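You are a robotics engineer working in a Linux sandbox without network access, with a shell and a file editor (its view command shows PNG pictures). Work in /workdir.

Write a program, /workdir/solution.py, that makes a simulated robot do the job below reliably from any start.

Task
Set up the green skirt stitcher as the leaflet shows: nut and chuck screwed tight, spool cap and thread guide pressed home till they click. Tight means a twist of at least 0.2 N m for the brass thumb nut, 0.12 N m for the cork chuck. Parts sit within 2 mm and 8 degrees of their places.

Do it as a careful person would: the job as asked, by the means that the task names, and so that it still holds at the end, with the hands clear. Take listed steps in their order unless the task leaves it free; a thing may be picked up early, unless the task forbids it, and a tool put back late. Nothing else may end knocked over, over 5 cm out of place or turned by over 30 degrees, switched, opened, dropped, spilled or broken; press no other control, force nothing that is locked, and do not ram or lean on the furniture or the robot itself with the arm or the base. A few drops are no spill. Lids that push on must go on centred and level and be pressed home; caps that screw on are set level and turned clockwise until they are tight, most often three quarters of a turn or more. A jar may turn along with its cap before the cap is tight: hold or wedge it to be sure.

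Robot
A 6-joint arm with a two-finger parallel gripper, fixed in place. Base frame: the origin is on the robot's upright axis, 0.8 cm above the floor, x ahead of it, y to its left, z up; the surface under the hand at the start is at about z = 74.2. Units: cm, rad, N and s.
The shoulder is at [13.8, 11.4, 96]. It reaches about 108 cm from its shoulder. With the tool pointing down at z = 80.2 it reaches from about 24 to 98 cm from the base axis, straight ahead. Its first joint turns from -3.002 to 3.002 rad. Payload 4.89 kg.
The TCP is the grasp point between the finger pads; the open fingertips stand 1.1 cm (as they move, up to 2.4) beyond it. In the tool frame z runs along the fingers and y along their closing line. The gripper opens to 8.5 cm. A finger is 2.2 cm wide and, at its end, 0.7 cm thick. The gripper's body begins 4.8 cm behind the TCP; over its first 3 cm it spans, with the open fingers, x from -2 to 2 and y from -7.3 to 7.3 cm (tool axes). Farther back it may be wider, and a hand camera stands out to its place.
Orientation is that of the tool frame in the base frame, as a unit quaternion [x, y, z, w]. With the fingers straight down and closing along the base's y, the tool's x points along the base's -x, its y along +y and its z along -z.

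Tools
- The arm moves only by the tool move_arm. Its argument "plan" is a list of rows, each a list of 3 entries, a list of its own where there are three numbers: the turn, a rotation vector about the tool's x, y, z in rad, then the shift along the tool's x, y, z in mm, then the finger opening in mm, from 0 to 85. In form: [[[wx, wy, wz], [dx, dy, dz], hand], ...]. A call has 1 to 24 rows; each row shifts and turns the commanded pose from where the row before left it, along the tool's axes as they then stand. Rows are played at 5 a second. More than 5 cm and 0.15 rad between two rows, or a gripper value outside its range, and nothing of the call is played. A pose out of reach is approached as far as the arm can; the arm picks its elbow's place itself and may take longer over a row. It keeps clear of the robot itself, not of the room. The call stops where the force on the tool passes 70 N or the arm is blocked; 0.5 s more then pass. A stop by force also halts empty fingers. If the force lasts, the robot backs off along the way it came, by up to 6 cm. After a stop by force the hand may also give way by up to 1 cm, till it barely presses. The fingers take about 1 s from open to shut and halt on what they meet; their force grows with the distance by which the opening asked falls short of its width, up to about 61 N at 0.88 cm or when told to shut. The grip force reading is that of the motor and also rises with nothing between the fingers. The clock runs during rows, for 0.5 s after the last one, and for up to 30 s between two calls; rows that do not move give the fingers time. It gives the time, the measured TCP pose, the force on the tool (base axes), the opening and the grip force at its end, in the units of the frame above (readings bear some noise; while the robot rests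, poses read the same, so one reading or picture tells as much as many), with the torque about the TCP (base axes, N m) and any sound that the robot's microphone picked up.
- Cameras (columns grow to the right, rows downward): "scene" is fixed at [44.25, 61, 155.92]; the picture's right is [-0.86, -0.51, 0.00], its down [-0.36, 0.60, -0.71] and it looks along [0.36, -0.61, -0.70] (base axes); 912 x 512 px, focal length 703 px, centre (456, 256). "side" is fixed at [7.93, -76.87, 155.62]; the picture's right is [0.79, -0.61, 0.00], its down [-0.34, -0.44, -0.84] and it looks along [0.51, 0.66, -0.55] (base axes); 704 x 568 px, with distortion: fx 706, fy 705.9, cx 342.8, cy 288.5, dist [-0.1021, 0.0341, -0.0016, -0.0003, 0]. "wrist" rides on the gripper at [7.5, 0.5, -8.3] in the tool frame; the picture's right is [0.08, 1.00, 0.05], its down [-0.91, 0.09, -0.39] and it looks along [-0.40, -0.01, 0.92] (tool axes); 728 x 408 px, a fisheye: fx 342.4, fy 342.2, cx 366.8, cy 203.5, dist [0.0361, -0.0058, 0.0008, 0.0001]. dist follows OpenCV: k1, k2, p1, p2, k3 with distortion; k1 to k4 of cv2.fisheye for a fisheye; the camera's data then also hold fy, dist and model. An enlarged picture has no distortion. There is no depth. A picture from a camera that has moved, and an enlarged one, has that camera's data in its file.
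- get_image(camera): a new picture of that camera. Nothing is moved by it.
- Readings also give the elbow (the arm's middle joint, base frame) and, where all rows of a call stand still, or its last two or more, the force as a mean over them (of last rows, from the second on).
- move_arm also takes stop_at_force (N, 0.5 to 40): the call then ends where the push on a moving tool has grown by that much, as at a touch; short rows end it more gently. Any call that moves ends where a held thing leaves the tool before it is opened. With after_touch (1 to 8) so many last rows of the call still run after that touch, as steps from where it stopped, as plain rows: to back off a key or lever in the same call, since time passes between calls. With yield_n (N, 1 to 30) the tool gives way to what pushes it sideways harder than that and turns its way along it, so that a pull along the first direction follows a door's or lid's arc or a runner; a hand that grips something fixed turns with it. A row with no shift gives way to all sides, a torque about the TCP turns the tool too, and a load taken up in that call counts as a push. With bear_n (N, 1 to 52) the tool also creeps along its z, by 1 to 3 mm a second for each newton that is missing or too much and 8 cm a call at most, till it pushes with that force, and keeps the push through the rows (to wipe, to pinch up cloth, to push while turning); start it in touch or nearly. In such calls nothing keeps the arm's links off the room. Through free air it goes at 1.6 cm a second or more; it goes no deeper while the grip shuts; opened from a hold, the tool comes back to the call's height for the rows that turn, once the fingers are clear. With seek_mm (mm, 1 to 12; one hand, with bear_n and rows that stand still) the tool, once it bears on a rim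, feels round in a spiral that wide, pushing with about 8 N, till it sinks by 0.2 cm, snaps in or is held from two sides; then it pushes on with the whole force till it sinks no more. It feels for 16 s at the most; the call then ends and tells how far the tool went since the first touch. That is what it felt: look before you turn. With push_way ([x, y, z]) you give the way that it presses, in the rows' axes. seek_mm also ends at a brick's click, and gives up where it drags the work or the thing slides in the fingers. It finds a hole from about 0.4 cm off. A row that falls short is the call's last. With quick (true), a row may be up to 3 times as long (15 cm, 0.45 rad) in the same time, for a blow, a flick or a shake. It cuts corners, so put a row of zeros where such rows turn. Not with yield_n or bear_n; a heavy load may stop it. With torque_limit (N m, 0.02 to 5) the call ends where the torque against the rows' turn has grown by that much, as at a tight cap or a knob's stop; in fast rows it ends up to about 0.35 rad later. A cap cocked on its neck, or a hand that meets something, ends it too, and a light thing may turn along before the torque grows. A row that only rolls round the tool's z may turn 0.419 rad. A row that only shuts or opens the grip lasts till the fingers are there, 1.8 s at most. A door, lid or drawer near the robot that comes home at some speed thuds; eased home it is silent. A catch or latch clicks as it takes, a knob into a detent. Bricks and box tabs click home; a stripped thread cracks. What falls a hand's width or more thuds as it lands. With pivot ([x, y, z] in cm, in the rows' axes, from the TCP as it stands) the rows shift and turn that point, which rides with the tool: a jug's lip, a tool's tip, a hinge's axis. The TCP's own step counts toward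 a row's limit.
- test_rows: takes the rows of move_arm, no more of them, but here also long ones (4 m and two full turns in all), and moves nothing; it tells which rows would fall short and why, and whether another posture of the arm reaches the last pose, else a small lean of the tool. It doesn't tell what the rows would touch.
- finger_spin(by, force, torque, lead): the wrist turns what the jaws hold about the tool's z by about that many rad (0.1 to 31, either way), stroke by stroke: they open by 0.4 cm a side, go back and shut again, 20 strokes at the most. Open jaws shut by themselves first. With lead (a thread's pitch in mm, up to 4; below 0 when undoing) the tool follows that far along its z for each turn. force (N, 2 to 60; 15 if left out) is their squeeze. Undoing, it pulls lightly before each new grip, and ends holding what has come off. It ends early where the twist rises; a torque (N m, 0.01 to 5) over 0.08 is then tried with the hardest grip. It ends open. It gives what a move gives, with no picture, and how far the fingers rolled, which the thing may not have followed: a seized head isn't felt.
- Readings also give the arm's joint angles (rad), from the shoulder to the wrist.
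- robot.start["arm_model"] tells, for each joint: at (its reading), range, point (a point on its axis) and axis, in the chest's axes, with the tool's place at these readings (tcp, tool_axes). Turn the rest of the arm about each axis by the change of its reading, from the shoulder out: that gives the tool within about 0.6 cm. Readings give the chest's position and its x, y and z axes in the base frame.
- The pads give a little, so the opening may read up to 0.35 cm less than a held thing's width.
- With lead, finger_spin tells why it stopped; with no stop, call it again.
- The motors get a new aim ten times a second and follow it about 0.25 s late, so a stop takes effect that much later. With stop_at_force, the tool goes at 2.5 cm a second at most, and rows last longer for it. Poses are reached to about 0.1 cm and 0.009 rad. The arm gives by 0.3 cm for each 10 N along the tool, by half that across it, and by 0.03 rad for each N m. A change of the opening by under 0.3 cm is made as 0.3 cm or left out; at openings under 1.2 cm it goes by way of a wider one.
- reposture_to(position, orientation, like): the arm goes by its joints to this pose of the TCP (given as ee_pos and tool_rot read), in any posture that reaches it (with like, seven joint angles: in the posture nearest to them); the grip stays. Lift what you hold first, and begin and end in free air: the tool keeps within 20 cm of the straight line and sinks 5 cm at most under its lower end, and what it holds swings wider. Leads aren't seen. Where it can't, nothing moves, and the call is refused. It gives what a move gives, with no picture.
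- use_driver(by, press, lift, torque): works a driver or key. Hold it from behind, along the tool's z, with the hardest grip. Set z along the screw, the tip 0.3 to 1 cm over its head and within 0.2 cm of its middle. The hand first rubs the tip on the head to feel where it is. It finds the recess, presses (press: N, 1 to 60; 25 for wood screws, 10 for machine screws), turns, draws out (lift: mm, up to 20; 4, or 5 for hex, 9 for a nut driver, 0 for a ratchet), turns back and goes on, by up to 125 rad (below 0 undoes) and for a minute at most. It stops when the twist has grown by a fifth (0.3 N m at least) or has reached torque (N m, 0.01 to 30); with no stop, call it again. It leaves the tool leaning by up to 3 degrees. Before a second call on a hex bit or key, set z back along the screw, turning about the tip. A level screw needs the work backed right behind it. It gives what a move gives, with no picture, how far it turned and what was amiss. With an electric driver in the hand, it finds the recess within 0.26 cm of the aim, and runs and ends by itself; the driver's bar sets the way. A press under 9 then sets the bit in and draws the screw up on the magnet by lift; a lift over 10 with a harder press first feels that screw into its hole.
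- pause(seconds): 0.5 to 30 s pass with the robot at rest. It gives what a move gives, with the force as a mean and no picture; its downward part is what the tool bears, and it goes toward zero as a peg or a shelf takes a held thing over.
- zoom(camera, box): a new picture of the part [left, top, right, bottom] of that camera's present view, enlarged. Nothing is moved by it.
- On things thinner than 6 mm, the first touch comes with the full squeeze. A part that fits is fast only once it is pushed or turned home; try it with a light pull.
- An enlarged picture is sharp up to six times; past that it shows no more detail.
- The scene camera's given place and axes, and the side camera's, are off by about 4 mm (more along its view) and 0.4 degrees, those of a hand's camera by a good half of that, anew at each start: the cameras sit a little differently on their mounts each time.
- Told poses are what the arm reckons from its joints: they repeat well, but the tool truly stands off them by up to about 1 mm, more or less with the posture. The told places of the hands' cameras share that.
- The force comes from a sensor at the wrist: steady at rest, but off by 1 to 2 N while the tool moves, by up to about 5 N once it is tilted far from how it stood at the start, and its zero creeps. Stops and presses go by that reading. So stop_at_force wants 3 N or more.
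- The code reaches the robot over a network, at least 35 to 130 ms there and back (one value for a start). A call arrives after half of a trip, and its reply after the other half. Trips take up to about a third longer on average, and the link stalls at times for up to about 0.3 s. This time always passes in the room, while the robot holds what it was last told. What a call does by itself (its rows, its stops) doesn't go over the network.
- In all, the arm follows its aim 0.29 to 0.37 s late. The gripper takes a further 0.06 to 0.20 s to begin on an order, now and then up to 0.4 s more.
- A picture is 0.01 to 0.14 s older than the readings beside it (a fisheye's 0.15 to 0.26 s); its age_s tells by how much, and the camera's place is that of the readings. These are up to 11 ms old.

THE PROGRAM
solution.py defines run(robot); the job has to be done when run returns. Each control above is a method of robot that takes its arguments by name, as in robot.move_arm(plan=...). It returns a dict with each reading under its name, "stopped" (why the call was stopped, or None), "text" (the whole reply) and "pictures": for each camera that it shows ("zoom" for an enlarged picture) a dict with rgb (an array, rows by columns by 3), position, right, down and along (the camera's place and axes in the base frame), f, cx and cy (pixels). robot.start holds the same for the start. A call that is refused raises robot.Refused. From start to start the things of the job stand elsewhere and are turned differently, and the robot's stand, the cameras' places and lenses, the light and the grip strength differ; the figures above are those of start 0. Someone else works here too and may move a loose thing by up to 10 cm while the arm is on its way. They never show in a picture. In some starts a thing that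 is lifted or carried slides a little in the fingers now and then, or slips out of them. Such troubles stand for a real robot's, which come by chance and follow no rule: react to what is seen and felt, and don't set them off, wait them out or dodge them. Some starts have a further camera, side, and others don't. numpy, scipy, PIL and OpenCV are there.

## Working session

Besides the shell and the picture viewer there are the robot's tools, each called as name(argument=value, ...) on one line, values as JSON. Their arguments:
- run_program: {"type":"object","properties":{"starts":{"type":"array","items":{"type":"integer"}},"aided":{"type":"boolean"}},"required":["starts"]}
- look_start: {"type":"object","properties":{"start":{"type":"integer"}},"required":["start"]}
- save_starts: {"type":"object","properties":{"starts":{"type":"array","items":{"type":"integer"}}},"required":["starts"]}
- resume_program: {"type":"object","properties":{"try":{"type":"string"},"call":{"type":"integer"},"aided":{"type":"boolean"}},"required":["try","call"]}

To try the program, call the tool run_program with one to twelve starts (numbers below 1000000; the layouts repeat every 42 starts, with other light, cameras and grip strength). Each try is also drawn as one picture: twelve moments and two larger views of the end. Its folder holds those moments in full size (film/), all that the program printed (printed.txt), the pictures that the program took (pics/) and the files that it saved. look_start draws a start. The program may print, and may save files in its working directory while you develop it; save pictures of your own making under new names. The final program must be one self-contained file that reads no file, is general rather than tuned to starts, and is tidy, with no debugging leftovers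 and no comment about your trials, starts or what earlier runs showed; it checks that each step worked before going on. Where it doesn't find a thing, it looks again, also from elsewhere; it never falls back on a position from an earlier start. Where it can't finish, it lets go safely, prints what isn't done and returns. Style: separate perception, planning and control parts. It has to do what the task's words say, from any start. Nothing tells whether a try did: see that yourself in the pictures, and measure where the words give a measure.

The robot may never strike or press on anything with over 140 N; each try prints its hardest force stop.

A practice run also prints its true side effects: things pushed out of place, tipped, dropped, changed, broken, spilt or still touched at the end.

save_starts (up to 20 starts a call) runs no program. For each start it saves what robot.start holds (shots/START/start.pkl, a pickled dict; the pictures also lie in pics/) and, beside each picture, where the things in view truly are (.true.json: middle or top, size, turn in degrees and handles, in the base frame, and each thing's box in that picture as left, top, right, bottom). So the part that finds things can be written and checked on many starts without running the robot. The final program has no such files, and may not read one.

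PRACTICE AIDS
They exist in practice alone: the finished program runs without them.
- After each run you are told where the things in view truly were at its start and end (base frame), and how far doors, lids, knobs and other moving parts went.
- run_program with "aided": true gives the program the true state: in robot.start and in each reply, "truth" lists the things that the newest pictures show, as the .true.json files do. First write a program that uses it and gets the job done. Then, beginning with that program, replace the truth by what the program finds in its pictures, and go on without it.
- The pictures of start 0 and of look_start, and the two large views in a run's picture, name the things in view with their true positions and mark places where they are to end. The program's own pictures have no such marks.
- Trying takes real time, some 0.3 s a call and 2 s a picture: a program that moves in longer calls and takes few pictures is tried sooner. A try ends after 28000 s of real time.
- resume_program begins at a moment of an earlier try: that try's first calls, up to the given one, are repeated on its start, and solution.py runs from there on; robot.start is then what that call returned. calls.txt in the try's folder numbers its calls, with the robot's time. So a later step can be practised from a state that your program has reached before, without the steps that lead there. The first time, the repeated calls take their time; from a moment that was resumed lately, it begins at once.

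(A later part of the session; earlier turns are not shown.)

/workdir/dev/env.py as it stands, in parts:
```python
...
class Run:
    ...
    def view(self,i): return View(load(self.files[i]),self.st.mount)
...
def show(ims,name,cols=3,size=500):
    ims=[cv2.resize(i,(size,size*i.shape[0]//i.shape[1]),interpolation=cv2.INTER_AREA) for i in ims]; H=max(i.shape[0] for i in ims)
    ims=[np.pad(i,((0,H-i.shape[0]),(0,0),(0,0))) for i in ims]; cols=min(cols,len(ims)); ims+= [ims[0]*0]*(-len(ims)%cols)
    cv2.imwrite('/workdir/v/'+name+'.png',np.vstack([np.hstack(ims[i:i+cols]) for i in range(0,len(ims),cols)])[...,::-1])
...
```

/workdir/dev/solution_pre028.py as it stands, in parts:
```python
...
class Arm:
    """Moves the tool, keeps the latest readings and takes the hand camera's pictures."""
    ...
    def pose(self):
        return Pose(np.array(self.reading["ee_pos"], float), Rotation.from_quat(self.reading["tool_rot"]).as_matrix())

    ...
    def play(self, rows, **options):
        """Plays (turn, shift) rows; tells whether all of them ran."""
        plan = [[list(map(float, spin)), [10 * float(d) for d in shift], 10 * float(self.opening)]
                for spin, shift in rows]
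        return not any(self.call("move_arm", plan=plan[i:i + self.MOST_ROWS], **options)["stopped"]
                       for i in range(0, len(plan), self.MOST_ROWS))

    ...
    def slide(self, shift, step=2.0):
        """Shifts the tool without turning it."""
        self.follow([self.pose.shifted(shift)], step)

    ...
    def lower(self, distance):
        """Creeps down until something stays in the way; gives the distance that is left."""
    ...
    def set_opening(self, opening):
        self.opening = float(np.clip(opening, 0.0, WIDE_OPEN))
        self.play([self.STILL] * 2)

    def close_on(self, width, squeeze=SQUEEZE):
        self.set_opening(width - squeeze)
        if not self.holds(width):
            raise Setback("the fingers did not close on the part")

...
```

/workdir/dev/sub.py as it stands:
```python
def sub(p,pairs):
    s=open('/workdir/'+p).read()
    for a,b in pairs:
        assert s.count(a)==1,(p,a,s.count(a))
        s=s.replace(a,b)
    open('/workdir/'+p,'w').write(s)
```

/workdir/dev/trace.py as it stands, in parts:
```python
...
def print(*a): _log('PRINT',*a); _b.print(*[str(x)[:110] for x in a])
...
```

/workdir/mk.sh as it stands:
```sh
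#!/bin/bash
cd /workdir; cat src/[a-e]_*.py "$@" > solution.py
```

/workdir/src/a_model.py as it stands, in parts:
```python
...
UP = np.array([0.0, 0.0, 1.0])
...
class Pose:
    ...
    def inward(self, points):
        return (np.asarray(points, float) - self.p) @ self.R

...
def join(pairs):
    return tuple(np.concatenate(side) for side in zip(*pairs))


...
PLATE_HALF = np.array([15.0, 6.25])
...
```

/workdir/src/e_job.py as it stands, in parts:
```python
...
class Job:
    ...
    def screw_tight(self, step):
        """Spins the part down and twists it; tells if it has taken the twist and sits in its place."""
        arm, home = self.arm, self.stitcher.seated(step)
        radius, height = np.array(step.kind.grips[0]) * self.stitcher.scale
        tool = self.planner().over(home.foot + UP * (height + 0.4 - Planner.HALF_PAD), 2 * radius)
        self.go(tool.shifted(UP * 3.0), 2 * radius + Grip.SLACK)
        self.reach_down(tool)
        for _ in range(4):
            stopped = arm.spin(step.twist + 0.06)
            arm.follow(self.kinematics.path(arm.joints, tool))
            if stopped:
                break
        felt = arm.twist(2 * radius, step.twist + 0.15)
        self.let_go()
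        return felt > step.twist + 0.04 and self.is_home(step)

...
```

```bash
cd /workdir && grep -n "finger_spin" runs/028_start25/calls.txt | cut -c1-150; sed -n '440,462p;478,500p' runs/028_start25/calls.txt | cut -c1-170
```

```text
439:439 800.1 s finger_spin
441:441 832.7 s finger_spin
482:482 956.2 s finger_spin
484:484 1035.1 s finger_spin
440 804.9 s move_arm
441 832.7 s finger_spin
442 834.7 s move_arm
443 836.6 s move_arm
444 837.5 s move_arm
445 838.5 s move_arm
446 839.4 s move_arm
447 840.4 s move_arm
448 841.9 s move_arm
449 843.0 s move_arm
450 844.3 s pause
451 844.4 s zoom
452 847.5 s move_arm
453 848.8 s pause
454 848.8 s zoom
455 849.8 s move_arm
456 851.0 s pause
457 851.1 s zoom
458 852.1 s move_arm
459 853.4 s pause
460 853.4 s zoom
461 857.6 s move_arm
462 858.5 s move_arm
478 883.4 s pause
479 883.5 s zoom
480 884.9 s move_arm
481 888.5 s move_arm
482 956.2 s finger_spin
483 961.3 s move_arm
484 1035.1 s finger_spin
485 1036.6 s move_arm
486 1038.6 s move_arm
487 1039.5 s move_arm
488 1040.5 s move_arm
489 1041.4 s move_arm
490 1042.3 s move_arm
491 1043.7 s move_arm
492 1044.8 s move_arm
493 1046.1 s pause
494 1046.1 s zoom
495 1048.4 s move_arm
496 1049.6 s pause
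497 1049.7 s zoom
498 1050.7 s move_arm
499 1051.9 s pause
500 1052.0 s zoom
```

```bash
cd /workdir && cat > dev/twistprobe.py <<'E'


def run(robot):
    robot.start.setdefault("pictures", {})
    if "wrist" not in robot.start["pictures"]:
        robot.start["pictures"]["wrist"] = robot.get_image(camera="wrist")["pictures"]["wrist"]
    arm = Arm(robot)
    def turned(name):
        T = robot.get_image(camera="wrist").get("truth", [])
        return [{k: v for k, v in t.items() if k in ("turn", "yaw", "turned", "centre")} for t in T if t["name"] == name]
    def steps(name, n):
        print(name, turned(name))
        for i in range(n):
            arm.play([(UP * 0.025, np.zeros(3))]); r = arm.reading
            print(r["wrist_torque"][2], r["joint angles"][-1], r.get("heard", ""), turned(name) if i % 3 == 2 else "")
    arm.opening = 1.86
    steps("brass thumb nut", 12)
    arm.set_opening(4.97); arm.slide(UP * 6)
    arm.slide(np.array([76.46, 23.11, 91.0]) - arm.pose.p); arm.slide(np.array([76.46, 23.11, 90.0]) - arm.pose.p)
    arm.lower(arm.pose.p[2] - 85.26); arm.close_on(3.87, 1.0)
    steps("cork chuck", 9)
    arm.set_opening(4.97); arm.slide(UP * 8)
E
./mk.sh dev/twistprobe.py
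```

```text
(no output)
```

resume_program(try="028_start25", call=490, aided=true)

```text
start 25: the program ran to its end; ended at 1079 s after 39 calls; force stops 0; side effects: none; picture: runs/029_start25/film.png
truly, at the start (base frame, cm): spool seat middle [61.4, 51.3, 76.3], turned 150.0 degrees; thread spool middle [81.7, 57.8, 78.7], turned 8.0 degrees; brass pillar middle [52.4, 27.0, 77.4], turned -47.0 degrees; tension disc middle [64.5, 5.6, 77.9], turned 131.0 degrees; tension disc middle [67.1, -0.8, 77.9], turned -73.0 degrees; tension buffer middle [90.0, 13.3, 76.4], turned 150.0 degrees; bronze ring middle [49.5, 46.6, 76.2], turned -157.0 degrees; hand wheel middle [86.1, 30.4, 77.4], turned -67.0 degrees; spool cap middle [83.3, 44.9, 76.6], turned -97.0 degrees; brass thumb nut middle [77.9, 53.0, 76.6], turned -107.0 degrees; thread guide middle [84.0, 8.0, 77.5], turned -103.0 degrees; cork chuck middle [64.7, 35.3, 77.2], turned 9.0 degrees
truly, at the end (base frame, cm): spool seat middle [73.1, 44.3, 78.0], turned 144.0 degrees; thread spool middle [73.1, 44.2, 81.5], turned -7.0 degrees; brass pillar middle [74.3, 37.1, 79.1], turned -36.0 degrees; tension disc middle [74.3, 37.1, 80.9], turned 151.0 degrees; tension disc middle [74.3, 37.1, 81.4], turned -44.0 degrees; tension buffer middle [74.3, 37.1, 82.2], turned 166.0 degrees; bronze ring middle [76.5, 23.1, 77.9], turned 176.0 degrees; hand wheel middle [76.5, 23.1, 80.0], turned -65.0 degrees; spool cap middle [83.3, 44.9, 76.6], turned -97.0 degrees; brass thumb nut middle [74.3, 37.1, 83.7], turned 129.0 degrees; thread guide middle [77.0, 31.2, 80.8], turned 179.0 degrees; cork chuck middle [76.5, 23.1, 83.1], turned -108.0 degrees; parts board middle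 [73.3, 5.4, 77.1], turned -68.0 degrees; leaflet middle [107.4, 37.9, 90.1], turned -81.0 degrees; red disc middle [75.7, -8.1, 77.7], turned 99.0 degrees; steel washer middle [68.8, -9.1, 77.6], turned 99.0 degrees
brass thumb nut [{'centre': [74.3, 37.1, 83.7], 'yaw': 136.0}]
0.27 0.175  
0.2 0.204  
0.08 0.23  [{'centre': [74.3, 37.1, 83.7], 'yaw': 135.0}]
0.12 0.253  
0.25 0.276  
0.33 0.297  [{'centre': [74.3, 37.1, 83.7], 'yaw': 135.0}]
0.33 0.323  
0.3 0.351  
0.33 0.372  [{'centre': [74.3, 37.1, 83.7], 'yaw': 132.0}]
0.32 0.4  
0.38 0.421  
0.29 0.447  [{'centre': [74.3, 37.1, 83.7], 'yaw': 129.0}]
cork chuck [{'centre': [76.5, 23.1, 83.1], 'yaw': -108.0}]
0.79 0.271  
1.63 0.272  
1.64 0.293  [{'centre': [76.5, 23.1, 83.1], 'yaw': -108.0}]
1.61 0.325  
1.56 0.347  
1.48 0.372  [{'centre': [76.5, 23.1, 83.1], 'yaw': -108.0}]
1.4 0.401  
1.28 0.433  
1.18 0.459  [{'centre': [76.5, 23.1, 83.1], 'yaw': -108.0}]
```

```bash
cd /workdir && cat > dev/twistprobe.py <<'E'


def run(robot):
    robot.start.setdefault("pictures", {})
    if "wrist" not in robot.start["pictures"]:
        robot.start["pictures"]["wrist"] = robot.get_image(camera="wrist")["pictures"]["wrist"]
    arm = Arm(robot)
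    def turned(name):
        T = robot.get_image(camera="wrist").get("truth", [])
        return [t["yaw"] for t in T if t["name"] == name]
    def steps(name, n, by=0.025):
        out = [str(turned(name))]
        for i in range(n):
            j = arm.reading["joint angles"][-1]
            arm.play([(UP * by, np.zeros(3))]); r = arm.reading
            out.append("%.2f/%d%s%s" % (r["wrist_torque"][2], 1000 * (r["joint angles"][-1] - j), r.get("heard", ""), turned(name) if i % 5 == 4 else ""))
        print(" ".join(out), "w", arm.width, arm.reading["gripper_force"], arm.reading["wrist_force"])
    arm.opening = 1.86
    steps("brass thumb nut", 45)
    for dz in (0.25, 0.25):
        arm.set_opening(3.97); arm.play([(-UP * 0.4, np.zeros(3))] * 2); arm.lower(dz); arm.close_on(2.86, 1.0); print(arm.pose.p)
        steps("brass thumb nut", 15)
    arm.set_opening(4.97); arm.slide(UP * 8)
E
./mk.sh dev/twistprobe.py
```

```text
(no output)
```

resume_program(try="028_start25", call=490, aided=true)

```text
start 25: the program ran to its end; ended at 1132 s after 104 calls; force stops 0; side effects: none; picture: runs/030_start25/film.png
truly, at the start (base frame, cm): spool seat middle [61.4, 51.3, 76.3], turned 150.0 degrees; thread spool middle [81.7, 57.8, 78.7], turned 8.0 degrees; brass pillar middle [52.4, 27.0, 77.4], turned -47.0 degrees; tension disc middle [64.5, 5.6, 77.9], turned 131.0 degrees; tension disc middle [67.1, -0.8, 77.9], turned -73.0 degrees; tension buffer middle [90.0, 13.3, 76.4], turned 150.0 degrees; bronze ring middle [49.5, 46.6, 76.2], turned -157.0 degrees; hand wheel middle [86.1, 30.4, 77.4], turned -67.0 degrees; spool cap middle [83.3, 44.9, 76.6], turned -97.0 degrees; brass thumb nut middle [77.9, 53.0, 76.6], turned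 -107.0 degrees; thread guide middle [84.0, 8.0, 77.5], turned -103.0 degrees; cork chuck middle [64.7, 35.3, 77.2], turned 9.0 degrees
truly, at the end (base frame, cm): spool seat middle [73.1, 44.3, 78.0], turned 144.0 degrees; thread spool middle [73.1, 44.2, 81.5], turned -7.0 degrees; brass pillar middle [74.3, 37.1, 79.1], turned -37.0 degrees; tension disc middle [74.3, 37.1, 80.9], turned 150.0 degrees; tension disc middle [74.3, 37.1, 81.4], turned -45.0 degrees; tension buffer middle [74.3, 37.1, 82.2], turned 165.0 degrees; hand wheel middle [76.5, 23.1, 80.0], turned -65.0 degrees; spool cap middle [83.3, 44.9, 76.6], turned -97.0 degrees; brass thumb nut middle [74.3, 37.1, 83.7], turned 100.0 degrees; thread guide middle [77.0, 31.2, 80.8], turned 179.0 degrees; cork chuck middle [76.5, 23.1, 83.1], turned -108.0 degrees; leaflet middle [107.4, 37.9, 90.1], turned -81.0 degrees; parts board middle [73.3, 5.4, 77.1], turned -68.0 degrees; orange wheel middle [65.6, 73.2, 77.6], turned -115.0 degrees
[136.0] 0.26/30 0.24/28 0.17/23 0.13/23 0.25/28[135.0] 0.33/18 0.36/27 0.38/25 0.33/19 0.36/28[131.0] 0.37/20 0.41/26 0.44/23 0.27/23 0.48/26[125.0] 0.60/23 0.55/23 0.47/27 0.57/19 0.69/30[120.0] 0.73/20 0.76/27 0.67/25 0.52/33 0.64/14[114.0] 0.71/24 0.81/23 0.80/25 0.87/23 0.80/23[110.0] 0.83/31 0.77/21 0.76/32 0.73/26 0.67/21[108.0] 0.61/30 0.60/26 0.55/24 0.46/21 0.41/30[106.0] 0.38/28 0.34/28 0.29/20 0.21/28 0.10/32[106.0] w 2.85 73.2 [-0.3, -1.2, 0.7]
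[74.27 37.12 85.88]
[106.0] 0.71/7 0.80/16 0.73/28 0.64/26 0.66/27[104.0] 0.59/23 0.55/29 0.51/23 0.41/30 0.39/25[103.0] 0.35/24 0.27/30 0.08/31 0.20/24 0.26/17[103.0] w 2.85 78.4 [-0.6, -0.9, 0.5]
[74.29 37.11 85.68]
[103.0] 0.50/9 0.62/18 0.57/32 0.51/21 0.40/25[102.0] 0.39/25 0.37/25 0.29/32 0.24/28 0.18/21[101.0] 0.15/26 0.25/22 0.40/23 0.61/19 0.57/16[101.0] w 2.79 87.1 [-0.5, -2.6, 0.8]
```

```bash
cd /workdir/dev && python - <<'E'
from sub import sub
sub('src/e_job.py',[('step.twist + 0.15)','step.twist + 0.3)'),('felt > step.twist + 0.04','felt > step.twist + 0.1')])
E
cd .. && ./mk.sh dev/trace.py && python -c "print([s%42 for s in (4200,8401,12602,16803,21004,25205)])"
```

```text
[0, 1, 2, 3, 4, 5]
```

run_program(starts=[26,27,28,29,30,31,4200,8401,12602,16803,21004,25205])

```text
start 26: the program ran to its end; ended at 1524 s after 663 calls; force stops 0; side effects: none; picture: runs/031_start26/film.png
truly, at the start (base frame, cm): spool seat middle [50.5, 42.8, 74.7], turned -46.0 degrees; thread spool middle [77.2, 54.1, 76.9], turned -178.0 degrees; brass pillar middle [53.8, 26.0, 75.7], turned -179.0 degrees; tension disc middle [67.8, 10.1, 76.2], turned -96.0 degrees; tension disc middle [68.8, 3.8, 76.2], turned -90.0 degrees; tension buffer middle [73.6, -3.9, 74.8], turned -10.0 degrees; bronze ring middle [84.9, 50.0, 74.6], turned -93.0 degrees; hand wheel middle [91.3, 55.9, 75.7], turned -93.0 degrees; spool cap middle [60.5, 56.3, 74.9], turned -143.0 degrees; brass thumb nut middle [52.7, 21.7, 74.9], turned 136.0 degrees; thread guide middle [64.4, 23.4, 75.0], turned -9.0 degrees; cork chuck middle [59.2, 41.2, 75.5], turned -141.0 degrees; steel washer middle [57.5, -5.6, 76.0], turned 68.0 degrees; red disc middle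 [63.9, -8.2, 76.1], turned 68.0 degrees; yellow disc middle [51.1, -3.0, 76.1], turned 68.0 degrees; peg board middle [58.1, -5.8, 75.3], turned -112.0 degrees
truly, at the end (base frame, cm): spool seat middle [73.8, 40.9, 76.3], turned -50.0 degrees; thread spool middle [73.8, 40.8, 79.5], turned 174.0 degrees; brass pillar middle [73.3, 34.2, 77.3], turned -180.0 degrees; tension disc middle [73.3, 34.1, 79.0], turned -81.0 degrees; tension disc middle [73.2, 34.1, 79.4], turned -52.0 degrees; tension buffer middle [73.2, 34.1, 80.1], turned 33.0 degrees; bronze ring middle [72.2, 21.1, 76.2], turned -99.0 degrees; hand wheel middle [72.2, 21.1, 78.1], turned -135.0 degrees; spool cap middle [73.8, 40.9, 83.0], turned -158.0 degrees; brass thumb nut middle [73.3, 34.1, 81.5], turned 154.0 degrees; thread guide middle [74.5, 28.3, 78.9], turned -34.0 degrees; cork chuck middle [72.2, 21.1, 81.0], turned -1.0 degrees; parts board middle [75.7, 8.1, 75.4], turned -81.0 degrees; leaflet middle [106.0, 26.4, 87.3], turned -96.0 degrees; orange wheel middle [69.3, 67.7, 76.0], turned -128.0 degrees
spool seat: it is no longer in its place
thread guide: a move ended early (stopped in row 3: the held thing left the tool; the commanded pose is now th
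tension buffer: a move ended early (stopped in row 12: the held thing left the tool; the commanded pose is now
brass thumb nut: a move ended early (stopped in row 3: the held thing left the tool; the commanded pose is now
The stitcher is set up.

start 27: the program ran to its end; ended at 1086 s after 535 calls; force stops 0; side effects: none; picture: runs/031_start27/film.png
truly, at the start (base frame, cm): spool seat middle [33.6, 63.1, 75.9], turned 168.0 degrees; thread spool middle [55.5, 75.8, 78.1], turned 80.0 degrees; brass pillar middle [66.4, 17.2, 77.7], turned 49.0 degrees; tension disc middle [53.8, 19.4, 77.4], turned 105.0 degrees; tension disc middle [54.7, 13.2, 77.4], turned 105.0 degrees; tension buffer middle [51.6, 31.7, 76.0], turned 4.0 degrees; bronze ring middle [48.2, 51.3, 75.8], turned -102.0 degrees; hand wheel middle [77.2, 35.0, 76.9], turned 64.0 degrees; spool cap middle [51.8, 61.2, 76.1], turned 34.0 degrees; brass thumb nut middle [64.8, 8.6, 76.1], turned -172.0 degrees; thread guide middle [76.0, 13.8, 76.2], turned 169.0 degrees; cork chuck middle [72.7, 47.9, 76.7], turned -83.0 degrees; parts board middle [61.6, 17.3, 76.6], turned -82.0 degrees; yellow disc middle [50.6, -0.8, 77.2], turned 90.0 degrees; steel washer middle [57.5, -0.8, 77.2], turned 90.0 degrees; peg board middle [58.1, -0.8, 76.5], turned -90.0 degrees
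truly, at the end (base frame, cm): spool seat middle [60.3, 53.0, 77.5], turned 143.0 degrees; thread spool middle [60.4, 52.9, 80.7], turned 58.0 degrees; brass pillar middle [61.7, 46.4, 78.4], turned 154.0 degrees; tension disc middle [61.7, 46.4, 80.5], turned 140.0 degrees; tension disc middle [61.7, 46.4, 80.1], turned 96.0 degrees; tension buffer middle [61.8, 46.4, 81.3], turned -27.0 degrees; bronze ring middle [64.5, 33.7, 77.4], turned -178.0 degrees; hand wheel middle [64.5, 33.7, 79.2], turned 58.0 degrees; spool cap middle [60.3, 53.0, 84.2], turned 25.0 degrees; brass thumb nut middle [61.7, 46.4, 82.6], turned -83.0 degrees; thread guide middle [64.6, 41.2, 80.0], turned -71.0 degrees; cork chuck middle [64.5, 33.7, 82.1], turned 53.0 degrees; parts board middle [61.6, 17.3, 76.6], turned -82.0 degrees; leaflet middle [97.1, 39.9, 88.1], turned -79.0 degrees
The stitcher is set up.

start 28: the program ran to its end; ended at 1066 s after 571 calls; force stops 0; side effects: none; picture: runs/031_start28/film.png
truly, at the start (base frame, cm): spool seat middle [98.0, 35.9, 75.6], turned -82.0 degrees; thread spool middle [66.8, 17.2, 77.7], turned -149.0 degrees; brass pillar middle [67.1, 10.1, 76.5], turned 163.0 degrees; tension disc middle [68.6, -3.7, 77.0], turned -109.0 degrees; tension disc middle [66.4, -9.2, 77.0], turned 49.0 degrees; tension buffer middle [82.9, -21.2, 75.7], turned 152.0 degrees; bronze ring middle [88.2, 35.2, 75.5], turned 53.0 degrees; hand wheel middle [78.8, 34.7, 76.5], turned -8.0 degrees; spool cap middle [95.9, 24.9, 75.8], turned 7.0 degrees; brass thumb nut middle [87.3, 0.2, 75.8], turned -64.0 degrees; thread guide middle [86.9, 10.9, 75.8], turned 157.0 degrees; cork chuck middle [62.5, 41.4, 76.4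], turned -172.0 degrees
truly, at the end (base frame, cm): spool seat middle [81.2, 22.7, 77.1], turned -77.0 degrees; thread spool middle [81.1, 22.6, 80.1], turned -149.0 degrees; brass pillar middle [80.3, 16.4, 78.0], turned 162.0 degrees; tension disc middle [80.3, 16.4, 79.9], turned -94.0 degrees; tension disc middle [80.3, 16.4, 79.6], turned 80.0 degrees; tension buffer middle [80.3, 16.4, 80.7], turned -179.0 degrees; bronze ring middle [78.6, 4.2, 77.0], turned 31.0 degrees; hand wheel middle [78.6, 4.2, 78.7], turned -86.0 degrees; spool cap middle [81.1, 22.7, 83.4], turned 15.0 degrees; brass thumb nut middle [80.3, 16.4, 82.0], turned -154.0 degrees; thread guide middle [81.1, 10.8, 79.5], turned 168.0 degrees; cork chuck middle [78.6, 4.2, 81.5], turned 81.0 degrees; parts board middle [74.0, -9.1, 76.3], turned -112.0 degrees; leaflet middle [112.4, 8.3, 88.1], turned -98.0 degrees
hand wheel: a move ended early (stopped in row 3: the held thing left the tool; the commanded pose is now the 
The stitcher is set up.

start 29: the program ran to its end; ended at 1723 s after 788 calls; force stops 0; side effects: none; picture: runs/031_start29/film.png
truly, at the start (base frame, cm): spool seat middle [53.1, 26.6, 76.4], turned -70.0 degrees; thread spool middle [77.7, 61.6, 78.7], turned -167.0 degrees; brass pillar middle [76.5, 41.5, 77.4], turned 7.0 degrees; tension disc middle [65.1, 15.9, 77.9], turned 99.0 degrees; tension disc middle [65.4, 9.1, 77.9], turned -79.0 degrees; tension buffer middle [43.4, 19.5, 76.5], turned -53.0 degrees; bronze ring middle [41.6, 47.8, 76.3], turned 138.0 degrees; hand wheel middle [69.0, 57.4, 77.4], turned -48.0 degrees; spool cap middle [58.0, 38.8, 76.6], turned -134.0 degrees; brass thumb nut middle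 [81.4, 43.0, 76.6], turned -56.0 degrees; thread guide middle [62.2, 23.7, 76.7], turned -159.0 degrees; cork chuck middle [79.0, 36.0, 77.3], turned -21.0 degrees; parts board middle [73.2, 12.8, 77.2], turned -87.0 degrees
truly, at the end (base frame, cm): spool seat middle [66.8, 47.6, 78.1], turned -51.0 degrees; thread spool middle [66.8, 47.7, 81.5], turned 176.0 degrees; brass pillar middle [68.1, 40.6, 79.1], turned 14.0 degrees; tension disc middle [68.1, 40.6, 80.9], turned 123.0 degrees; tension disc middle [68.1, 40.6, 81.3], turned -49.0 degrees; tension buffer middle [43.4, 19.5, 76.5], turned -53.0 degrees; bronze ring middle [70.7, 26.8, 78.0], turned 108.0 degrees; hand wheel middle [70.7, 26.8, 80.0], turned -63.0 degrees; spool cap middle [58.0, 38.8, 76.6], turned -134.0 degrees; brass thumb nut middle [81.4, 43.0, 76.6], turned -56.0 degrees; thread guide middle [62.2, 23.7, 76.7], turned -159.0 degrees; cork chuck middle [79.0, 36.0, 77.3], turned -21.0 degrees; parts board middle [73.2, 12.8, 77.2], turned -87.0 degrees; leaflet middle [101.1, 42.6, 89.1], turned -79.0 degrees; yellow disc middle [60.8, -0.1, 77.8], turned 83.0 degrees; steel washer middle [68.0, -1.1, 77.8], turned 83.0 degrees
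thread guide: the fingers were blocked on their way down
thread guide: the fingers were blocked on their way down
thread guide: the fingers were blocked on their way down
thread guide: the fingers were blocked on their way down
thread guide: the fingers were blocked on their way down
thread guide: the fingers were blocked on their way down
thread guide: the fingers were blocked on their way down
Stopped: no thread guide was found that could be taken.
Not done: thread guide, tension buffer, cork chuck, brass thumb nut, spool cap.

start 30: the program ran to its end; ended at 1111 s after 546 calls; force stops 0; side effects: none; picture: runs/031_start30/film.png
truly, at the start (base frame, cm): spool seat middle [55.2, 23.0, 75.6], turned -163.0 degrees; thread spool middle [74.1, 33.8, 78.0], turned 154.0 degrees; brass pillar middle [70.0, -29.5, 77.5], turned 92.0 degrees; tension disc middle [64.1, -18.1, 77.2], turned 77.0 degrees; tension disc middle [61.3, -24.3, 77.2], turned 49.0 degrees; tension buffer middle [53.4, -24.1, 75.7], turned -47.0 degrees; bronze ring middle [60.4, 17.6, 75.5], turned 20.0 degrees; hand wheel middle [89.2, 9.5, 76.7], turned 42.0 degrees; spool cap middle [95.6, 30.6, 75.9], turned -172.0 degrees; brass thumb nut middle [86.5, -6.4, 75.9], turned -107.0 degrees; thread guide middle [57.0, -8.3, 75.9], turned 94.0 degrees; cork chuck middle [85.1, 2.7, 76.5], turned 76.0 degrees; yellow disc middle [52.4, -33.4, 77.1], turned 40.0 degrees; steel washer middle [57.2, -39.1, 77.0], turned 40.0 degrees; rubber foot middle [43.5, -39.2, 76.4], turned 43.0 degrees; peg board middle [57.6, -39.5, 76.3], turned -140.0 degrees
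truly, at the end (base frame, cm): spool seat middle [77.7, 12.7, 77.3], turned -170.0 degrees; thread spool middle [77.6, 12.7, 80.8], turned 137.0 degrees; brass pillar middle [76.0, 5.8, 78.4], turned 138.0 degrees; tension disc middle [76.0, 5.7, 80.2], turned 93.0 degrees; tension disc middle [76.0, 5.7, 80.6], turned 116.0 degrees; tension buffer middle [76.0, 5.7, 81.4], turned -11.0 degrees; bronze ring middle [72.8, -7.9, 77.2], turned -11.0 degrees; hand wheel middle [72.8, -7.8, 79.2], turned 28.0 degrees; spool cap middle [77.7, 12.8, 84.5], turned 159.0 degrees; brass thumb nut middle [76.0, 5.8, 82.9], turned -72.0 degrees; thread guide middle [76.4, -0.6, 80.1], turned 149.0 degrees; cork chuck middle [72.8, -7.8, 82.3], turned 158.0 degrees; leaflet middle [106.1, -0.4, 88.9], turned -109.0 degrees; parts board middle [69.9, -24.4, 76.4], turned -114.0 degrees
The stitcher is set up.

start 31: the program ran to its end; ended at 1141 s after 580 calls; force stops 0; side effects: none; picture: runs/031_start31/film.png
truly, at the start (base frame, cm): spool seat middle [27.7, 53.3, 74.8], turned -50.0 degrees; thread spool middle [28.0, 71.1, 77.2], turned -171.0 degrees; brass pillar middle [43.4, 35.2, 75.9], turned -58.0 degrees; tension disc middle [51.7, 46.7, 76.4], turned -62.0 degrees; tension disc middle [54.4, 40.4, 76.4], turned 121.0 degrees; tension buffer middle [48.8, 34.4, 74.9], turned -134.0 degrees; bronze ring middle [45.1, 85.1, 74.7], turned 76.0 degrees; hand wheel middle [57.0, 68.5, 75.9], turned 157.0 degrees; spool cap middle [23.7, 82.8, 75.1], turned -81.0 degrees; brass thumb nut middle [64.1, 45.5, 75.9], turned -62.0 degrees; thread guide middle [60.3, 48.9, 76.0], turned -85.0 degrees; cork chuck middle [49.1, 77.7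, 75.7], turned -82.0 degrees; yellow disc middle [48.5, 25.1, 76.2], turned 118.0 degrees; steel washer middle [55.0, 28.5, 76.2], turned 118.0 degrees; parts board middle [60.4, 46.7, 75.6], turned -67.0 degrees; peg board middle [55.5, 28.8, 75.5], turned -62.0 degrees
truly, at the end (base frame, cm): spool seat middle [38.2, 76.1, 76.5], turned -48.0 degrees; thread spool middle [38.2, 76.2, 80.0], turned -173.0 degrees; brass pillar middle [42.4, 70.1, 77.6], turned -26.0 degrees; tension disc middle [42.4, 70.1, 79.8], turned -49.0 degrees; tension disc middle [42.4, 70.1, 79.4], turned 152.0 degrees; tension buffer middle [42.4, 70.1, 80.7], turned -109.0 degrees; bronze ring middle [50.4, 58.5, 76.4], turned 46.0 degrees; hand wheel middle [50.4, 58.4, 78.4], turned 156.0 degrees; spool cap middle [38.3, 76.1, 83.8], turned -97.0 degrees; brass thumb nut middle [42.4, 70.1, 82.1], turned 76.0 degrees; thread guide middle [47.4, 66.0, 79.3], turned -120.0 degrees; cork chuck middle [50.4, 58.4, 81.6], turned 83.0 degrees; parts board middle [60.4, 46.7, 75.6], turned -67.0 degrees; leaflet middle [72.3, 85.2, 87.7], turned -55.0 degrees; red disc middle [61.4, 31.9, 76.2], turned 118.0 degrees
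spool cap: it is no longer in its place
The stitcher is set up.

start 4200: the program ran to its end; ended at 1254 s after 580 calls; force stops 0; side effects: none; picture: runs/031_start4200/film.png
truly, at the start (base frame, cm): spool seat middle [99.3, 1.6, 74.7], turned -141.0 degrees; thread spool middle [103.0, 34.1, 76.9], turned -14.0 degrees; brass pillar middle [90.0, 7.7, 75.7], turned 135.0 degrees; tension disc middle [70.8, -15.2, 76.2], turned 77.0 degrees; tension disc middle [70.7, -21.6, 76.2], turned -101.0 degrees; tension buffer middle [57.6, -14.8, 74.8], turned 166.0 degrees; bronze ring middle [69.6, 10.2, 74.6], turned 180.0 degrees; hand wheel middle [88.5, 25.0, 75.7], turned 179.0 degrees; spool cap middle [65.0, -0.4, 74.9], turned 60.0 degrees; brass thumb nut middle [74.6, -27.6, 74.9], turned -14.0 degrees; thread guide middle [81.4, -21.8, 75.8], turned 123.0 degrees; cork chuck middle [67.5, 17.1, 75.5], turned -127.0 degrees; yellow disc middle [57.5, -23.7, 76.1], turned 46.0 degrees; steel washer middle [62.7, -28.7, 76.1], turned 46.0 degrees; parts board middle [78.3, -18.6, 75.4], turned -91.0 degrees; peg board middle [63.2, -29.1, 75.4], turned -134.0 degrees
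truly, at the end (base frame, cm): spool seat middle [82.0, 16.6, 76.3], turned -114.0 degrees; thread spool middle [82.0, 16.5, 79.6], turned -41.0 degrees; brass pillar middle [80.8, 9.8, 77.3], turned 141.0 degrees; tension disc middle [80.8, 9.9, 79.0], turned 100.0 degrees; tension disc middle [80.8, 9.8, 79.4], turned -102.0 degrees; tension buffer middle [80.8, 9.8, 80.2], turned 179.0 degrees; bronze ring middle [78.3, -3.2, 76.2], turned 170.0 degrees; hand wheel middle [78.3, -3.3, 78.1], turned -146.0 degrees; spool cap middle [82.0, 16.6, 83.1], turned 75.0 degrees; brass thumb nut middle [80.7, 9.8, 81.6], turned -72.0 degrees; thread guide middle [81.4, 3.8, 78.9], turned 152.0 degrees; cork chuck middle [78.3, -3.3, 81.0], turned -85.0 degrees; parts board middle [78.3, -18.6, 75.4], turned -91.0 degrees; leaflet middle [114.9, 6.9, 86.5], turned -101.0 degrees; yellow disc middle [57.5, -23.7, 76.1], turned 46.0 degrees; steel washer middle [62.7, -28.7, 76.1], turned 46.0 degrees
spool seat: it is no longer in its place
hand wheel: a move ended early (stopped in row 3: the held thing left the tool; the commanded pose is now the 
The stitcher is set up.

start 8401: the program ran to its end; ended at 1149 s after 585 calls; force stops 0; side effects: none; picture: runs/031_start8401/film.png
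truly, at the start (base frame, cm): spool seat middle [66.5, 21.6, 76.2], turned -144.0 degrees; thread spool middle [68.8, 39.6, 78.4], turned 174.0 degrees; brass pillar middle [95.0, 18.6, 77.1], turned -45.0 degrees; tension disc middle [72.3, -1.2, 77.6], turned 90.0 degrees; tension disc middle [73.5, -7.3, 77.6], turned -78.0 degrees; tension buffer middle [57.8, 5.5, 76.3], turned -74.0 degrees; bronze ring middle [81.3, 45.9, 76.1], turned -123.0 degrees; hand wheel middle [94.0, 45.1, 77.1], turned -129.0 degrees; spool cap middle [84.5, 56.3, 76.4], turned 143.0 degrees; brass thumb nut middle [61.7, 14.5, 76.4], turned -137.0 degrees; thread guide middle [91.9, 10.2, 76.5], turned -68.0 degrees; cork chuck middle [96.3, 23.5, 77.0], turned -117.0 degrees; pink plume middle [60.7, -44.1, 82.4], turned -57.0 degrees; pink plume middle [65.6, -40.9, 82.4], turned -57.0 degrees; feather holder middle [48.6, -35.3, 77.0], turned -37.0 degrees; rubber foot middle [55.6, -25.2, 77.0], turned 33.0 degrees
truly, at the end (base frame, cm): spool seat middle [82.2, 34.0, 77.7], turned -145.0 degrees; thread spool middle [82.2, 34.0, 80.9], turned 167.0 degrees; brass pillar middle [81.6, 27.4, 78.7], turned -29.0 degrees; tension disc middle [81.5, 27.4, 80.7], turned 90.0 degrees; tension disc middle [81.6, 27.4, 80.3], turned -87.0 degrees; tension buffer middle [81.6, 27.4, 81.5], turned -60.0 degrees; bronze ring middle [80.4, 14.7, 77.6], turned -144.0 degrees; hand wheel middle [80.3, 14.7, 79.5], turned -147.0 degrees; spool cap middle [82.2, 33.9, 84.3], turned 115.0 degrees; brass thumb nut middle [81.6, 27.4, 82.8], turned -12.0 degrees; thread guide middle [82.7, 21.7, 80.3], turned -164.0 degrees; cork chuck middle [80.3, 14.7, 82.3], turned 108.0 degrees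; parts board middle [80.0, -2.9, 76.9], turned -79.0 degrees; leaflet middle [114.6, 22.9, 88.9], turned -96.0 degrees
bronze ring: it is no longer in its place
The stitcher is set up.

start 12602: the program ran to its end; ended at 1150 s after 549 calls; force stops 0; side effects: none; picture: runs/031_start12602/film.png
truly, at the start (base frame, cm): spool seat middle [73.9, 51.7, 75.1], turned 142.0 degrees; thread spool middle [87.3, 52.5, 77.6], turned 3.0 degrees; brass pillar middle [86.0, -5.6, 76.2], turned -77.0 degrees; tension disc middle [66.9, 6.6, 76.8], turned -87.0 degrees; tension disc middle [68.7, 0.0, 76.8], turned 109.0 degrees; tension buffer middle [56.8, 17.6, 75.2], turned -113.0 degrees; bronze ring middle [89.3, 30.4, 75.0], turned -34.0 degrees; hand wheel middle [88.5, 63.5, 76.2], turned -84.0 degrees; spool cap middle [63.1, 34.8, 75.4], turned -73.0 degrees; brass thumb nut middle [85.0, 36.7, 75.4], turned -147.0 degrees; thread guide middle [84.1, 23.1, 75.4], turned 153.0 degrees; cork chuck middle [55.8, 31.2, 76.1], turned 94.0 degrees
truly, at the end (base frame, cm): spool seat middle [75.5, 42.9, 76.9], turned 110.0 degrees; thread spool middle [75.4, 42.9, 80.4], turned 7.0 degrees; brass pillar middle [75.4, 35.5, 77.9], turned -48.0 degrees; tension disc middle [75.4, 35.5, 80.2], turned -55.0 degrees; tension disc middle [75.4, 35.6, 79.8], turned 132.0 degrees; tension buffer middle [75.4, 35.5, 81.0], turned -104.0 degrees; bronze ring middle [75.3, 21.4, 76.8], turned -49.0 degrees; hand wheel middle [75.3, 21.3, 78.8], turned -131.0 degrees; spool cap middle [75.5, 42.9, 84.2], turned -65.0 degrees; brass thumb nut middle [75.4, 35.5, 82.5], turned 102.0 degrees; thread guide middle [77.2, 29.3, 79.7], turned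 -33.0 degrees; cork chuck middle [75.3, 21.3, 81.9], turned 21.0 degrees; parts board middle [75.6, 5.4, 75.9], turned -75.0 degrees; leaflet middle [107.6, 32.4, 86.9], turned -88.0 degrees
The stitcher is set up.

start 16803: the program ran to its end; ended at 1143 s after 564 calls; force stops 0; side effects: none; picture: runs/031_start16803/film.png
truly, at the start (base frame, cm): spool seat middle [8.4, 74.1, 75.9], turned -4.0 degrees; thread spool middle [25.4, 52.0, 78.2], turned 88.0 degrees; brass pillar middle [64.3, 73.4, 76.9], turned 136.0 degrees; tension disc middle [64.1, 47.2, 77.4], turned -173.0 degrees; tension disc middle [70.6, 45.7, 77.4], turned -31.0 degrees; tension buffer middle [48.1, 72.2, 76.0], turned -89.0 degrees; bronze ring middle [34.9, 71.9, 75.8], turned 117.0 degrees; hand wheel middle [24.3, 68.7, 76.9], turned -117.0 degrees; spool cap middle [36.6, 34.7, 76.1], turned 121.0 degrees; brass thumb nut middle [43.3, 46.4, 76.1], turned 40.0 degrees; thread guide middle [44.3, 66.0, 76.2], turned 51.0 degrees; cork chuck middle [36.6, 65.2, 76.8], turned -145.0 degrees; guard thumb nut middle [-11.1, 58.3, 86.8], turned -6.0 degrees; orange wheel middle [-0.1, 53.7, 77.2], turned 2.0 degrees; wheel flange middle [-18.9, 59.1, 82.6], turned -6.0 degrees; orange wheel middle [-18.9, 59.1, 80.4], turned -6.0 degrees
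truly, at the end (base frame, cm): spool seat middle [32.4, 57.2, 77.5], turned -34.0 degrees; thread spool middle [32.4, 57.2, 80.9], turned 88.0 degrees; brass pillar middle [39.4, 56.5, 78.6], turned 136.0 degrees; tension disc middle [39.4, 56.5, 80.3], turned 173.0 degrees; tension disc middle [39.4, 56.5, 80.7], turned -16.0 degrees; tension buffer middle [39.3, 56.5, 81.5], turned -88.0 degrees; bronze ring middle [52.8, 55.1, 77.4], turned 150.0 degrees; hand wheel middle [52.9, 55.0, 79.4], turned -147.0 degrees; spool cap middle [32.4, 57.2, 84.5], turned 136.0 degrees; brass thumb nut middle [39.3, 56.5, 82.9], turned -150.0 degrees; thread guide middle [45.5, 57.6, 80.2], turned -99.0 degrees; cork chuck middle [52.9, 55.0, 82.4], turned -100.0 degrees; parts board middle [69.1, 54.0, 76.7], turned -13.0 degrees; leaflet middle [41.4, 88.7, 88.8], turned -5.0 degrees
The stitcher is set up.

start 21004: the program ran to its end; ended at 1012 s after 542 calls; force stops 0; side effects: none; picture: runs/031_start21004/film.png
truly, at the start (base frame, cm): spool seat middle [80.0, 51.8, 74.5], turned -107.0 degrees; thread spool middle [88.2, 40.4, 76.6], turned -87.0 degrees; brass pillar middle [93.3, 5.9, 75.4], turned 117.0 degrees; tension disc middle [74.2, -3.2, 75.9], turned 75.0 degrees; tension disc middle [73.6, -9.1, 75.9], turned -107.0 degrees; tension buffer middle [79.9, -5.4, 75.3], turned 62.0 degrees; bronze ring middle [72.9, 14.2, 74.4], turned 38.0 degrees; hand wheel middle [81.4, 43.3, 75.4], turned -22.0 degrees; spool cap middle [96.1, 37.9, 74.7], turned -34.0 degrees; brass thumb nut middle [93.1, 12.0, 74.7], turned 165.0 degrees; thread guide middle [93.4, 0.6, 74.8], turned -43.0 degrees; cork chuck middle [95.2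, 43.1, 75.3], turned 68.0 degrees
truly, at the end (base frame, cm): spool seat middle [84.9, 32.3, 76.0], turned -138.0 degrees; thread spool middle [84.9, 32.3, 79.0], turned -93.0 degrees; brass pillar middle [84.4, 26.0, 76.9], turned 129.0 degrees; tension disc middle [84.4, 26.0, 78.9], turned 149.0 degrees; tension disc middle [84.4, 26.1, 78.5], turned -66.0 degrees; tension buffer middle [84.4, 26.1, 79.6], turned 75.0 degrees; bronze ring middle [83.5, 13.9, 75.9], turned 54.0 degrees; hand wheel middle [83.5, 13.8, 77.7], turned -46.0 degrees; spool cap middle [84.9, 32.4, 82.3], turned -21.0 degrees; brass thumb nut middle [84.4, 26.1, 80.8], turned 86.0 degrees; thread guide middle [85.6, 20.6, 78.4], turned 166.0 degrees; cork chuck middle [83.5, 13.8, 80.4], turned 92.0 degrees; leaflet middle [116.0, 19.5, 88.3], turned -93.0 degrees; parts board middle [80.8, -6.7, 75.2], turned -95.0 degrees
The stitcher is set up.

start 25205: the program ran to its end; ended at 1260 s after 648 calls; force stops 0; side effects: none; picture: runs/031_start25205/film.png
truly, at the start (base frame, cm): spool seat middle [61.4, 31.6, 74.6], turned 25.0 degrees; thread spool middle [60.8, 58.9, 76.7], turned 95.0 degrees; brass pillar middle [93.6, 21.4, 75.5], turned -21.0 degrees; tension disc middle [73.9, 8.9, 76.0], turned 101.0 degrees; tension disc middle [73.3, 2.8, 76.0], turned -90.0 degrees; tension buffer middle [92.0, 34.6, 74.7], turned -7.0 degrees; bronze ring middle [89.8, 40.1, 74.5], turned 139.0 degrees; hand wheel middle [81.8, 64.8, 75.5], turned -79.0 degrees; spool cap middle [68.8, 55.4, 74.8], turned -176.0 degrees; brass thumb nut middle [80.7, 42.2, 75.1], turned -63.0 degrees; thread guide middle [66.9, -2.7, 74.8], turned 176.0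 degrees; cork chuck middle [88.8, 50.4, 75.4], turned 9.0 degrees
truly, at the end (base frame, cm): spool seat middle [74.1, 42.8, 76.1], turned 24.0 degrees; thread spool middle [74.2, 42.7, 79.2], turned 87.0 degrees; brass pillar middle [74.9, 36.3, 77.0], turned -30.0 degrees; tension disc middle [74.9, 36.3, 78.7], turned 146.0 degrees; tension disc middle [74.9, 36.3, 79.0], turned -28.0 degrees; tension buffer middle [74.9, 36.3, 79.8], turned 1.0 degrees; bronze ring middle [76.4, 23.8, 76.0], turned -107.0 degrees; hand wheel middle [76.4, 23.8, 77.8], turned -117.0 degrees; spool cap middle [74.1, 42.7, 82.6], turned 167.0 degrees; brass thumb nut middle [74.9, 36.3, 81.1], turned 91.0 degrees; thread guide middle [77.2, 31.0, 78.6], turned 180.0 degrees; cork chuck middle [76.5, 23.8, 80.6], turned 178.0 degrees; leaflet middle [108.1, 36.5, 88.2], turned -83.0 degrees; parts board middle [80.7, 5.1, 75.3], turned -96.0 degrees
bronze ring: a move ended early (stopped in row 7: the held thing left the tool; the commanded pose is now the
bronze ring: a move ended early (stopped in row 11: the held thing left the tool; the commanded pose is now th
spool seat: a move ended early (stopped in row 5: the held thing left the tool; the commanded pose is now the 
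brass thumb nut: a move ended early (stopped in row 3: the held thing left the tool; the commanded pose is now
brass thumb nut: it slipped from the fingers
The stitcher is set up.
```

```bash
cd /workdir && export OMP_NUM_THREADS=1 && awk '/> take thread guide/{f=1} f' runs/031_start29/log.txt | grep -v "\. move [0-9]*  t" | cut -c1-250 | head -50; grep refined runs/031_start29/log.txt | cut -c1-200
```

```text
1056  > take thread guide
1056   > locate thread guide
1061    . pic 87
1063    . pic 88
1065    . pic 89
1076   < locate (<guide [62.19 23.72 76.6 ] ax[-0.14  0.99  0.07] m0.65>, (View, View, View))
1084   = grasp  -> (Pose([62.15 24.03 78.56] z[ 0.08 -0.56 -0.83] x[ 0.12 -0.82  0.56]), 1.88, Grip(<guide [-0.85  0.    1.8 ] ax[-0.78  0.   -0.62] m1.00> w1.48))
1092   . pic 90
1092   = seen_again  -> <guide [62.19 23.72 76.62] ax[-0.14  0.99  0.07] m0.64>
1093   . move 3 {'stop_at_force': 6.0} t 646.7 [62.19, 24.11, 80.45] F [-1.1, -0.9, 0.6] Tz 0.1 w 1.85 0.0 j6 -1.26   
1093   > lower 1.86
1094    . move 9 {'stop_at_force': 6.0} t 648.9 [62.21, 24.14, 79.44] F [-1.2, -0.6, 1.8] Tz 0.11 w 1.85 0.1 j6 -1.26   stopped in row 8: the force on the tool changed by as much a
1095    . move 4 {'stop_at_force': 6.0} t 650.1 [62.2, 24.14, 79.44] F [-1.3, -1.0, 1.8] Tz 0.12 w 1.85 0.1 j6 -1.26   stopped in row 3: the force on the tool changed by as much a
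1095   < lower 0.85
1095   PRINT thread guide: the fingers were blocked on their way down
1095   > free_hand 
1096   > locate thread guide
1100    . pic 91
1103    . pic 92
1105    . pic 93
1119   < locate (<guide [62.17 23.69 76.63] ax[-0.14  0.99  0.07] m0.60>, (View, View, View))
1132   = grasp  -> (Pose([62.13 24.   78.56] z[ 0.08 -0.56 -0.83] x[-0.12  0.82 -0.56]), 1.88, Grip(<guide [0.84 0.   1.77] ax[ 0.79 -0.   -0.62] m1.00> w1.48))
1141   . pic 94
1141   = seen_again  -> <guide [62.18 23.69 76.67] ax[-0.14  0.99  0.06] m0.58>
1142   . move 3 {'stop_at_force': 6.0} t 681.2 [62.19, 23.98, 80.48] F [-0.9, -0.9, 1.0] Tz 0.09 w 1.87 0.1 j6 1.881   
1142   > lower 1.88
1143    . move 9 {'stop_at_force': 6.0} t 683.4 [62.15, 24.04, 79.42] F [-0.6, -1.0, 2.0] Tz 0.04 w 1.87 0.1 j6 1.883   stopped in row 8: the force on the tool changed by as much a
1143    . move 4 {'stop_at_force': 6.0} t 684.7 [62.16, 24.04, 79.42] F [-0.8, -0.8, 1.0] Tz 0.05 w 1.87 0.0 j6 1.883   stopped in row 3: the force on the tool changed by as much a
1143   < lower 0.82
1143   PRINT thread guide: the fingers were blocked on their way down
1143   > free_hand 
1145   > locate thread guide
1149    . pic 95
1152    . pic 96
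1154    . pic 97
1173   < locate (<guide [62.18 23.71 76.66] ax[-0.14  0.99  0.08] m0.68>, (View, View, View))
1183   = grasp  -> (Pose([62.13 24.02 78.56] z[ 0.08 -0.56 -0.83] x[ 0.12 -0.82  0.56]), 1.88, Grip(<guide [-0.82  0.    1.74] ax[-0.78 -0.   -0.63] m1.00> w1.48))
1192   . pic 98
1192   = seen_again  -> <guide [62.18 23.7  76.66] ax[-0.14  0.99  0.07] m0.67>
1193   . move 3 {'stop_at_force': 6.0} t 718.8 [62.14, 23.93, 80.5] F [-0.4, -1.0, 0.9] Tz 0.05 w 1.85 0.1 j6 -1.265   
1193   > lower 1.94
1194    . move 9 {'stop_at_force': 6.0} t 721.0 [62.17, 23.96, 79.42] F [-1.3, -0.8, 1.7] Tz 0.07 w 1.85 0.0 j6 -1.265   stopped in row 8: the force on the tool changed by as much a
1194    . move 4 {'stop_at_force': 6.0} t 722.3 [62.17, 23.97, 79.42] F [-1.4, -1.1, 1.7] Tz 0.08 w 1.85 0.1 j6 -1.265   stopped in row 3: the force on the tool changed by as much a
1194   < lower 0.86
1194   PRINT thread guide: the fingers were blocked on their way down
1194   > free_hand 
1196   > locate thread guide
1200    . pic 99
1202    . pic 100
1204    . pic 101
  17  = refined  -> (Stitcher, [0.65 0.69 0.61])
  23  = refined  -> (Stitcher, [0.64 0.69 0.6 ])
  46  = refined  -> (Stitcher, [0.65 0.68 0.58 0.15 0.3  0.24 0.37 0.16 0.11])
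```

```bash
cd /workdir/dev && export OMP_NUM_THREADS=1 && python - <<'E'
from env import *
R=Run(31,29)
show([R.view(i).rgb for i in (87,90,94)],'g29',cols=3,size=600)
print(R.st.values, R.st.pose.inward([[62.19,23.72,76.6],[62.19-.42,23.72+2.97,76.6],[62.19+.42,23.72-2.97,76.6]]), PLATE_HALF*R.st.scale)
E
awk '/> take thread guide/{f=1} f' ../runs/031_start29/log.txt | grep -E "= grasp|< lower" | cut -c1-220
```

```text
[68.33913476 36.30066236 77.53545516 -1.38161544  1.0588345   0.13154049 -0.15872451 -0.17284664  0.00016439  0.00128592  0.00351295] [[11.19983351 -8.4052753  -0.93545516]
 [ 8.20383959 -8.25926016 -0.93545516]
 [14.19582743 -8.55129045 -0.93545516]] [15.88251747  6.61771561]
1084   = grasp  -> (Pose([62.15 24.03 78.56] z[ 0.08 -0.56 -0.83] x[ 0.12 -0.82  0.56]), 1.88, Grip(<guide [-0.85  0.    1.8 ] ax[-0.78  0.   -0.62] m1.00> w1.48))
1095   < lower 0.85
1132   = grasp  -> (Pose([62.13 24.   78.56] z[ 0.08 -0.56 -0.83] x[-0.12  0.82 -0.56]), 1.88, Grip(<guide [0.84 0.   1.77] ax[ 0.79 -0.   -0.62] m1.00> w1.48))
1143   < lower 0.82
1183   = grasp  -> (Pose([62.13 24.02 78.56] z[ 0.08 -0.56 -0.83] x[ 0.12 -0.82  0.56]), 1.88, Grip(<guide [-0.82  0.    1.74] ax[-0.78 -0.   -0.63] m1.00> w1.48))
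1194   < lower 0.86
1227   = grasp  -> (Pose([62.13 24.01 78.56] z[ 0.08 -0.56 -0.83] x[ 0.12 -0.82  0.56]), 1.88, Grip(<guide [-0.82  0.    1.75] ax[-0.79 -0.   -0.62] m1.00> w1.48))
1240   < lower 0.89
1267   = grasp  -> (Pose([62.15 24.03 78.56] z[ 0.08 -0.56 -0.83] x[ 0.12 -0.82  0.56]), 1.88, Grip(<guide [-0.86  0.    1.8 ] ax[-0.78 -0.   -0.62] m1.00> w1.48))
1279   < lower 0.82
1300   = grasp  -> (Pose([62.3  22.94 78.36] z[ 0.  0. -1.] x[ 0.14 -0.99  0.  ]), 1.88, Grip(<guide [-0.77 -0.    1.71] ax[-1.    0.   -0.08] m1.00> w1.48))
1311   < lower 1.01
1334   = grasp  -> (Pose([62.12 24.01 78.56] z[ 0.08 -0.56 -0.83] x[ 0.12 -0.82  0.56]), 1.88, Grip(<guide [-0.81  0.    1.74] ax[-0.78 -0.   -0.62] m1.00> w1.48))
1346   < lower 0.91
```

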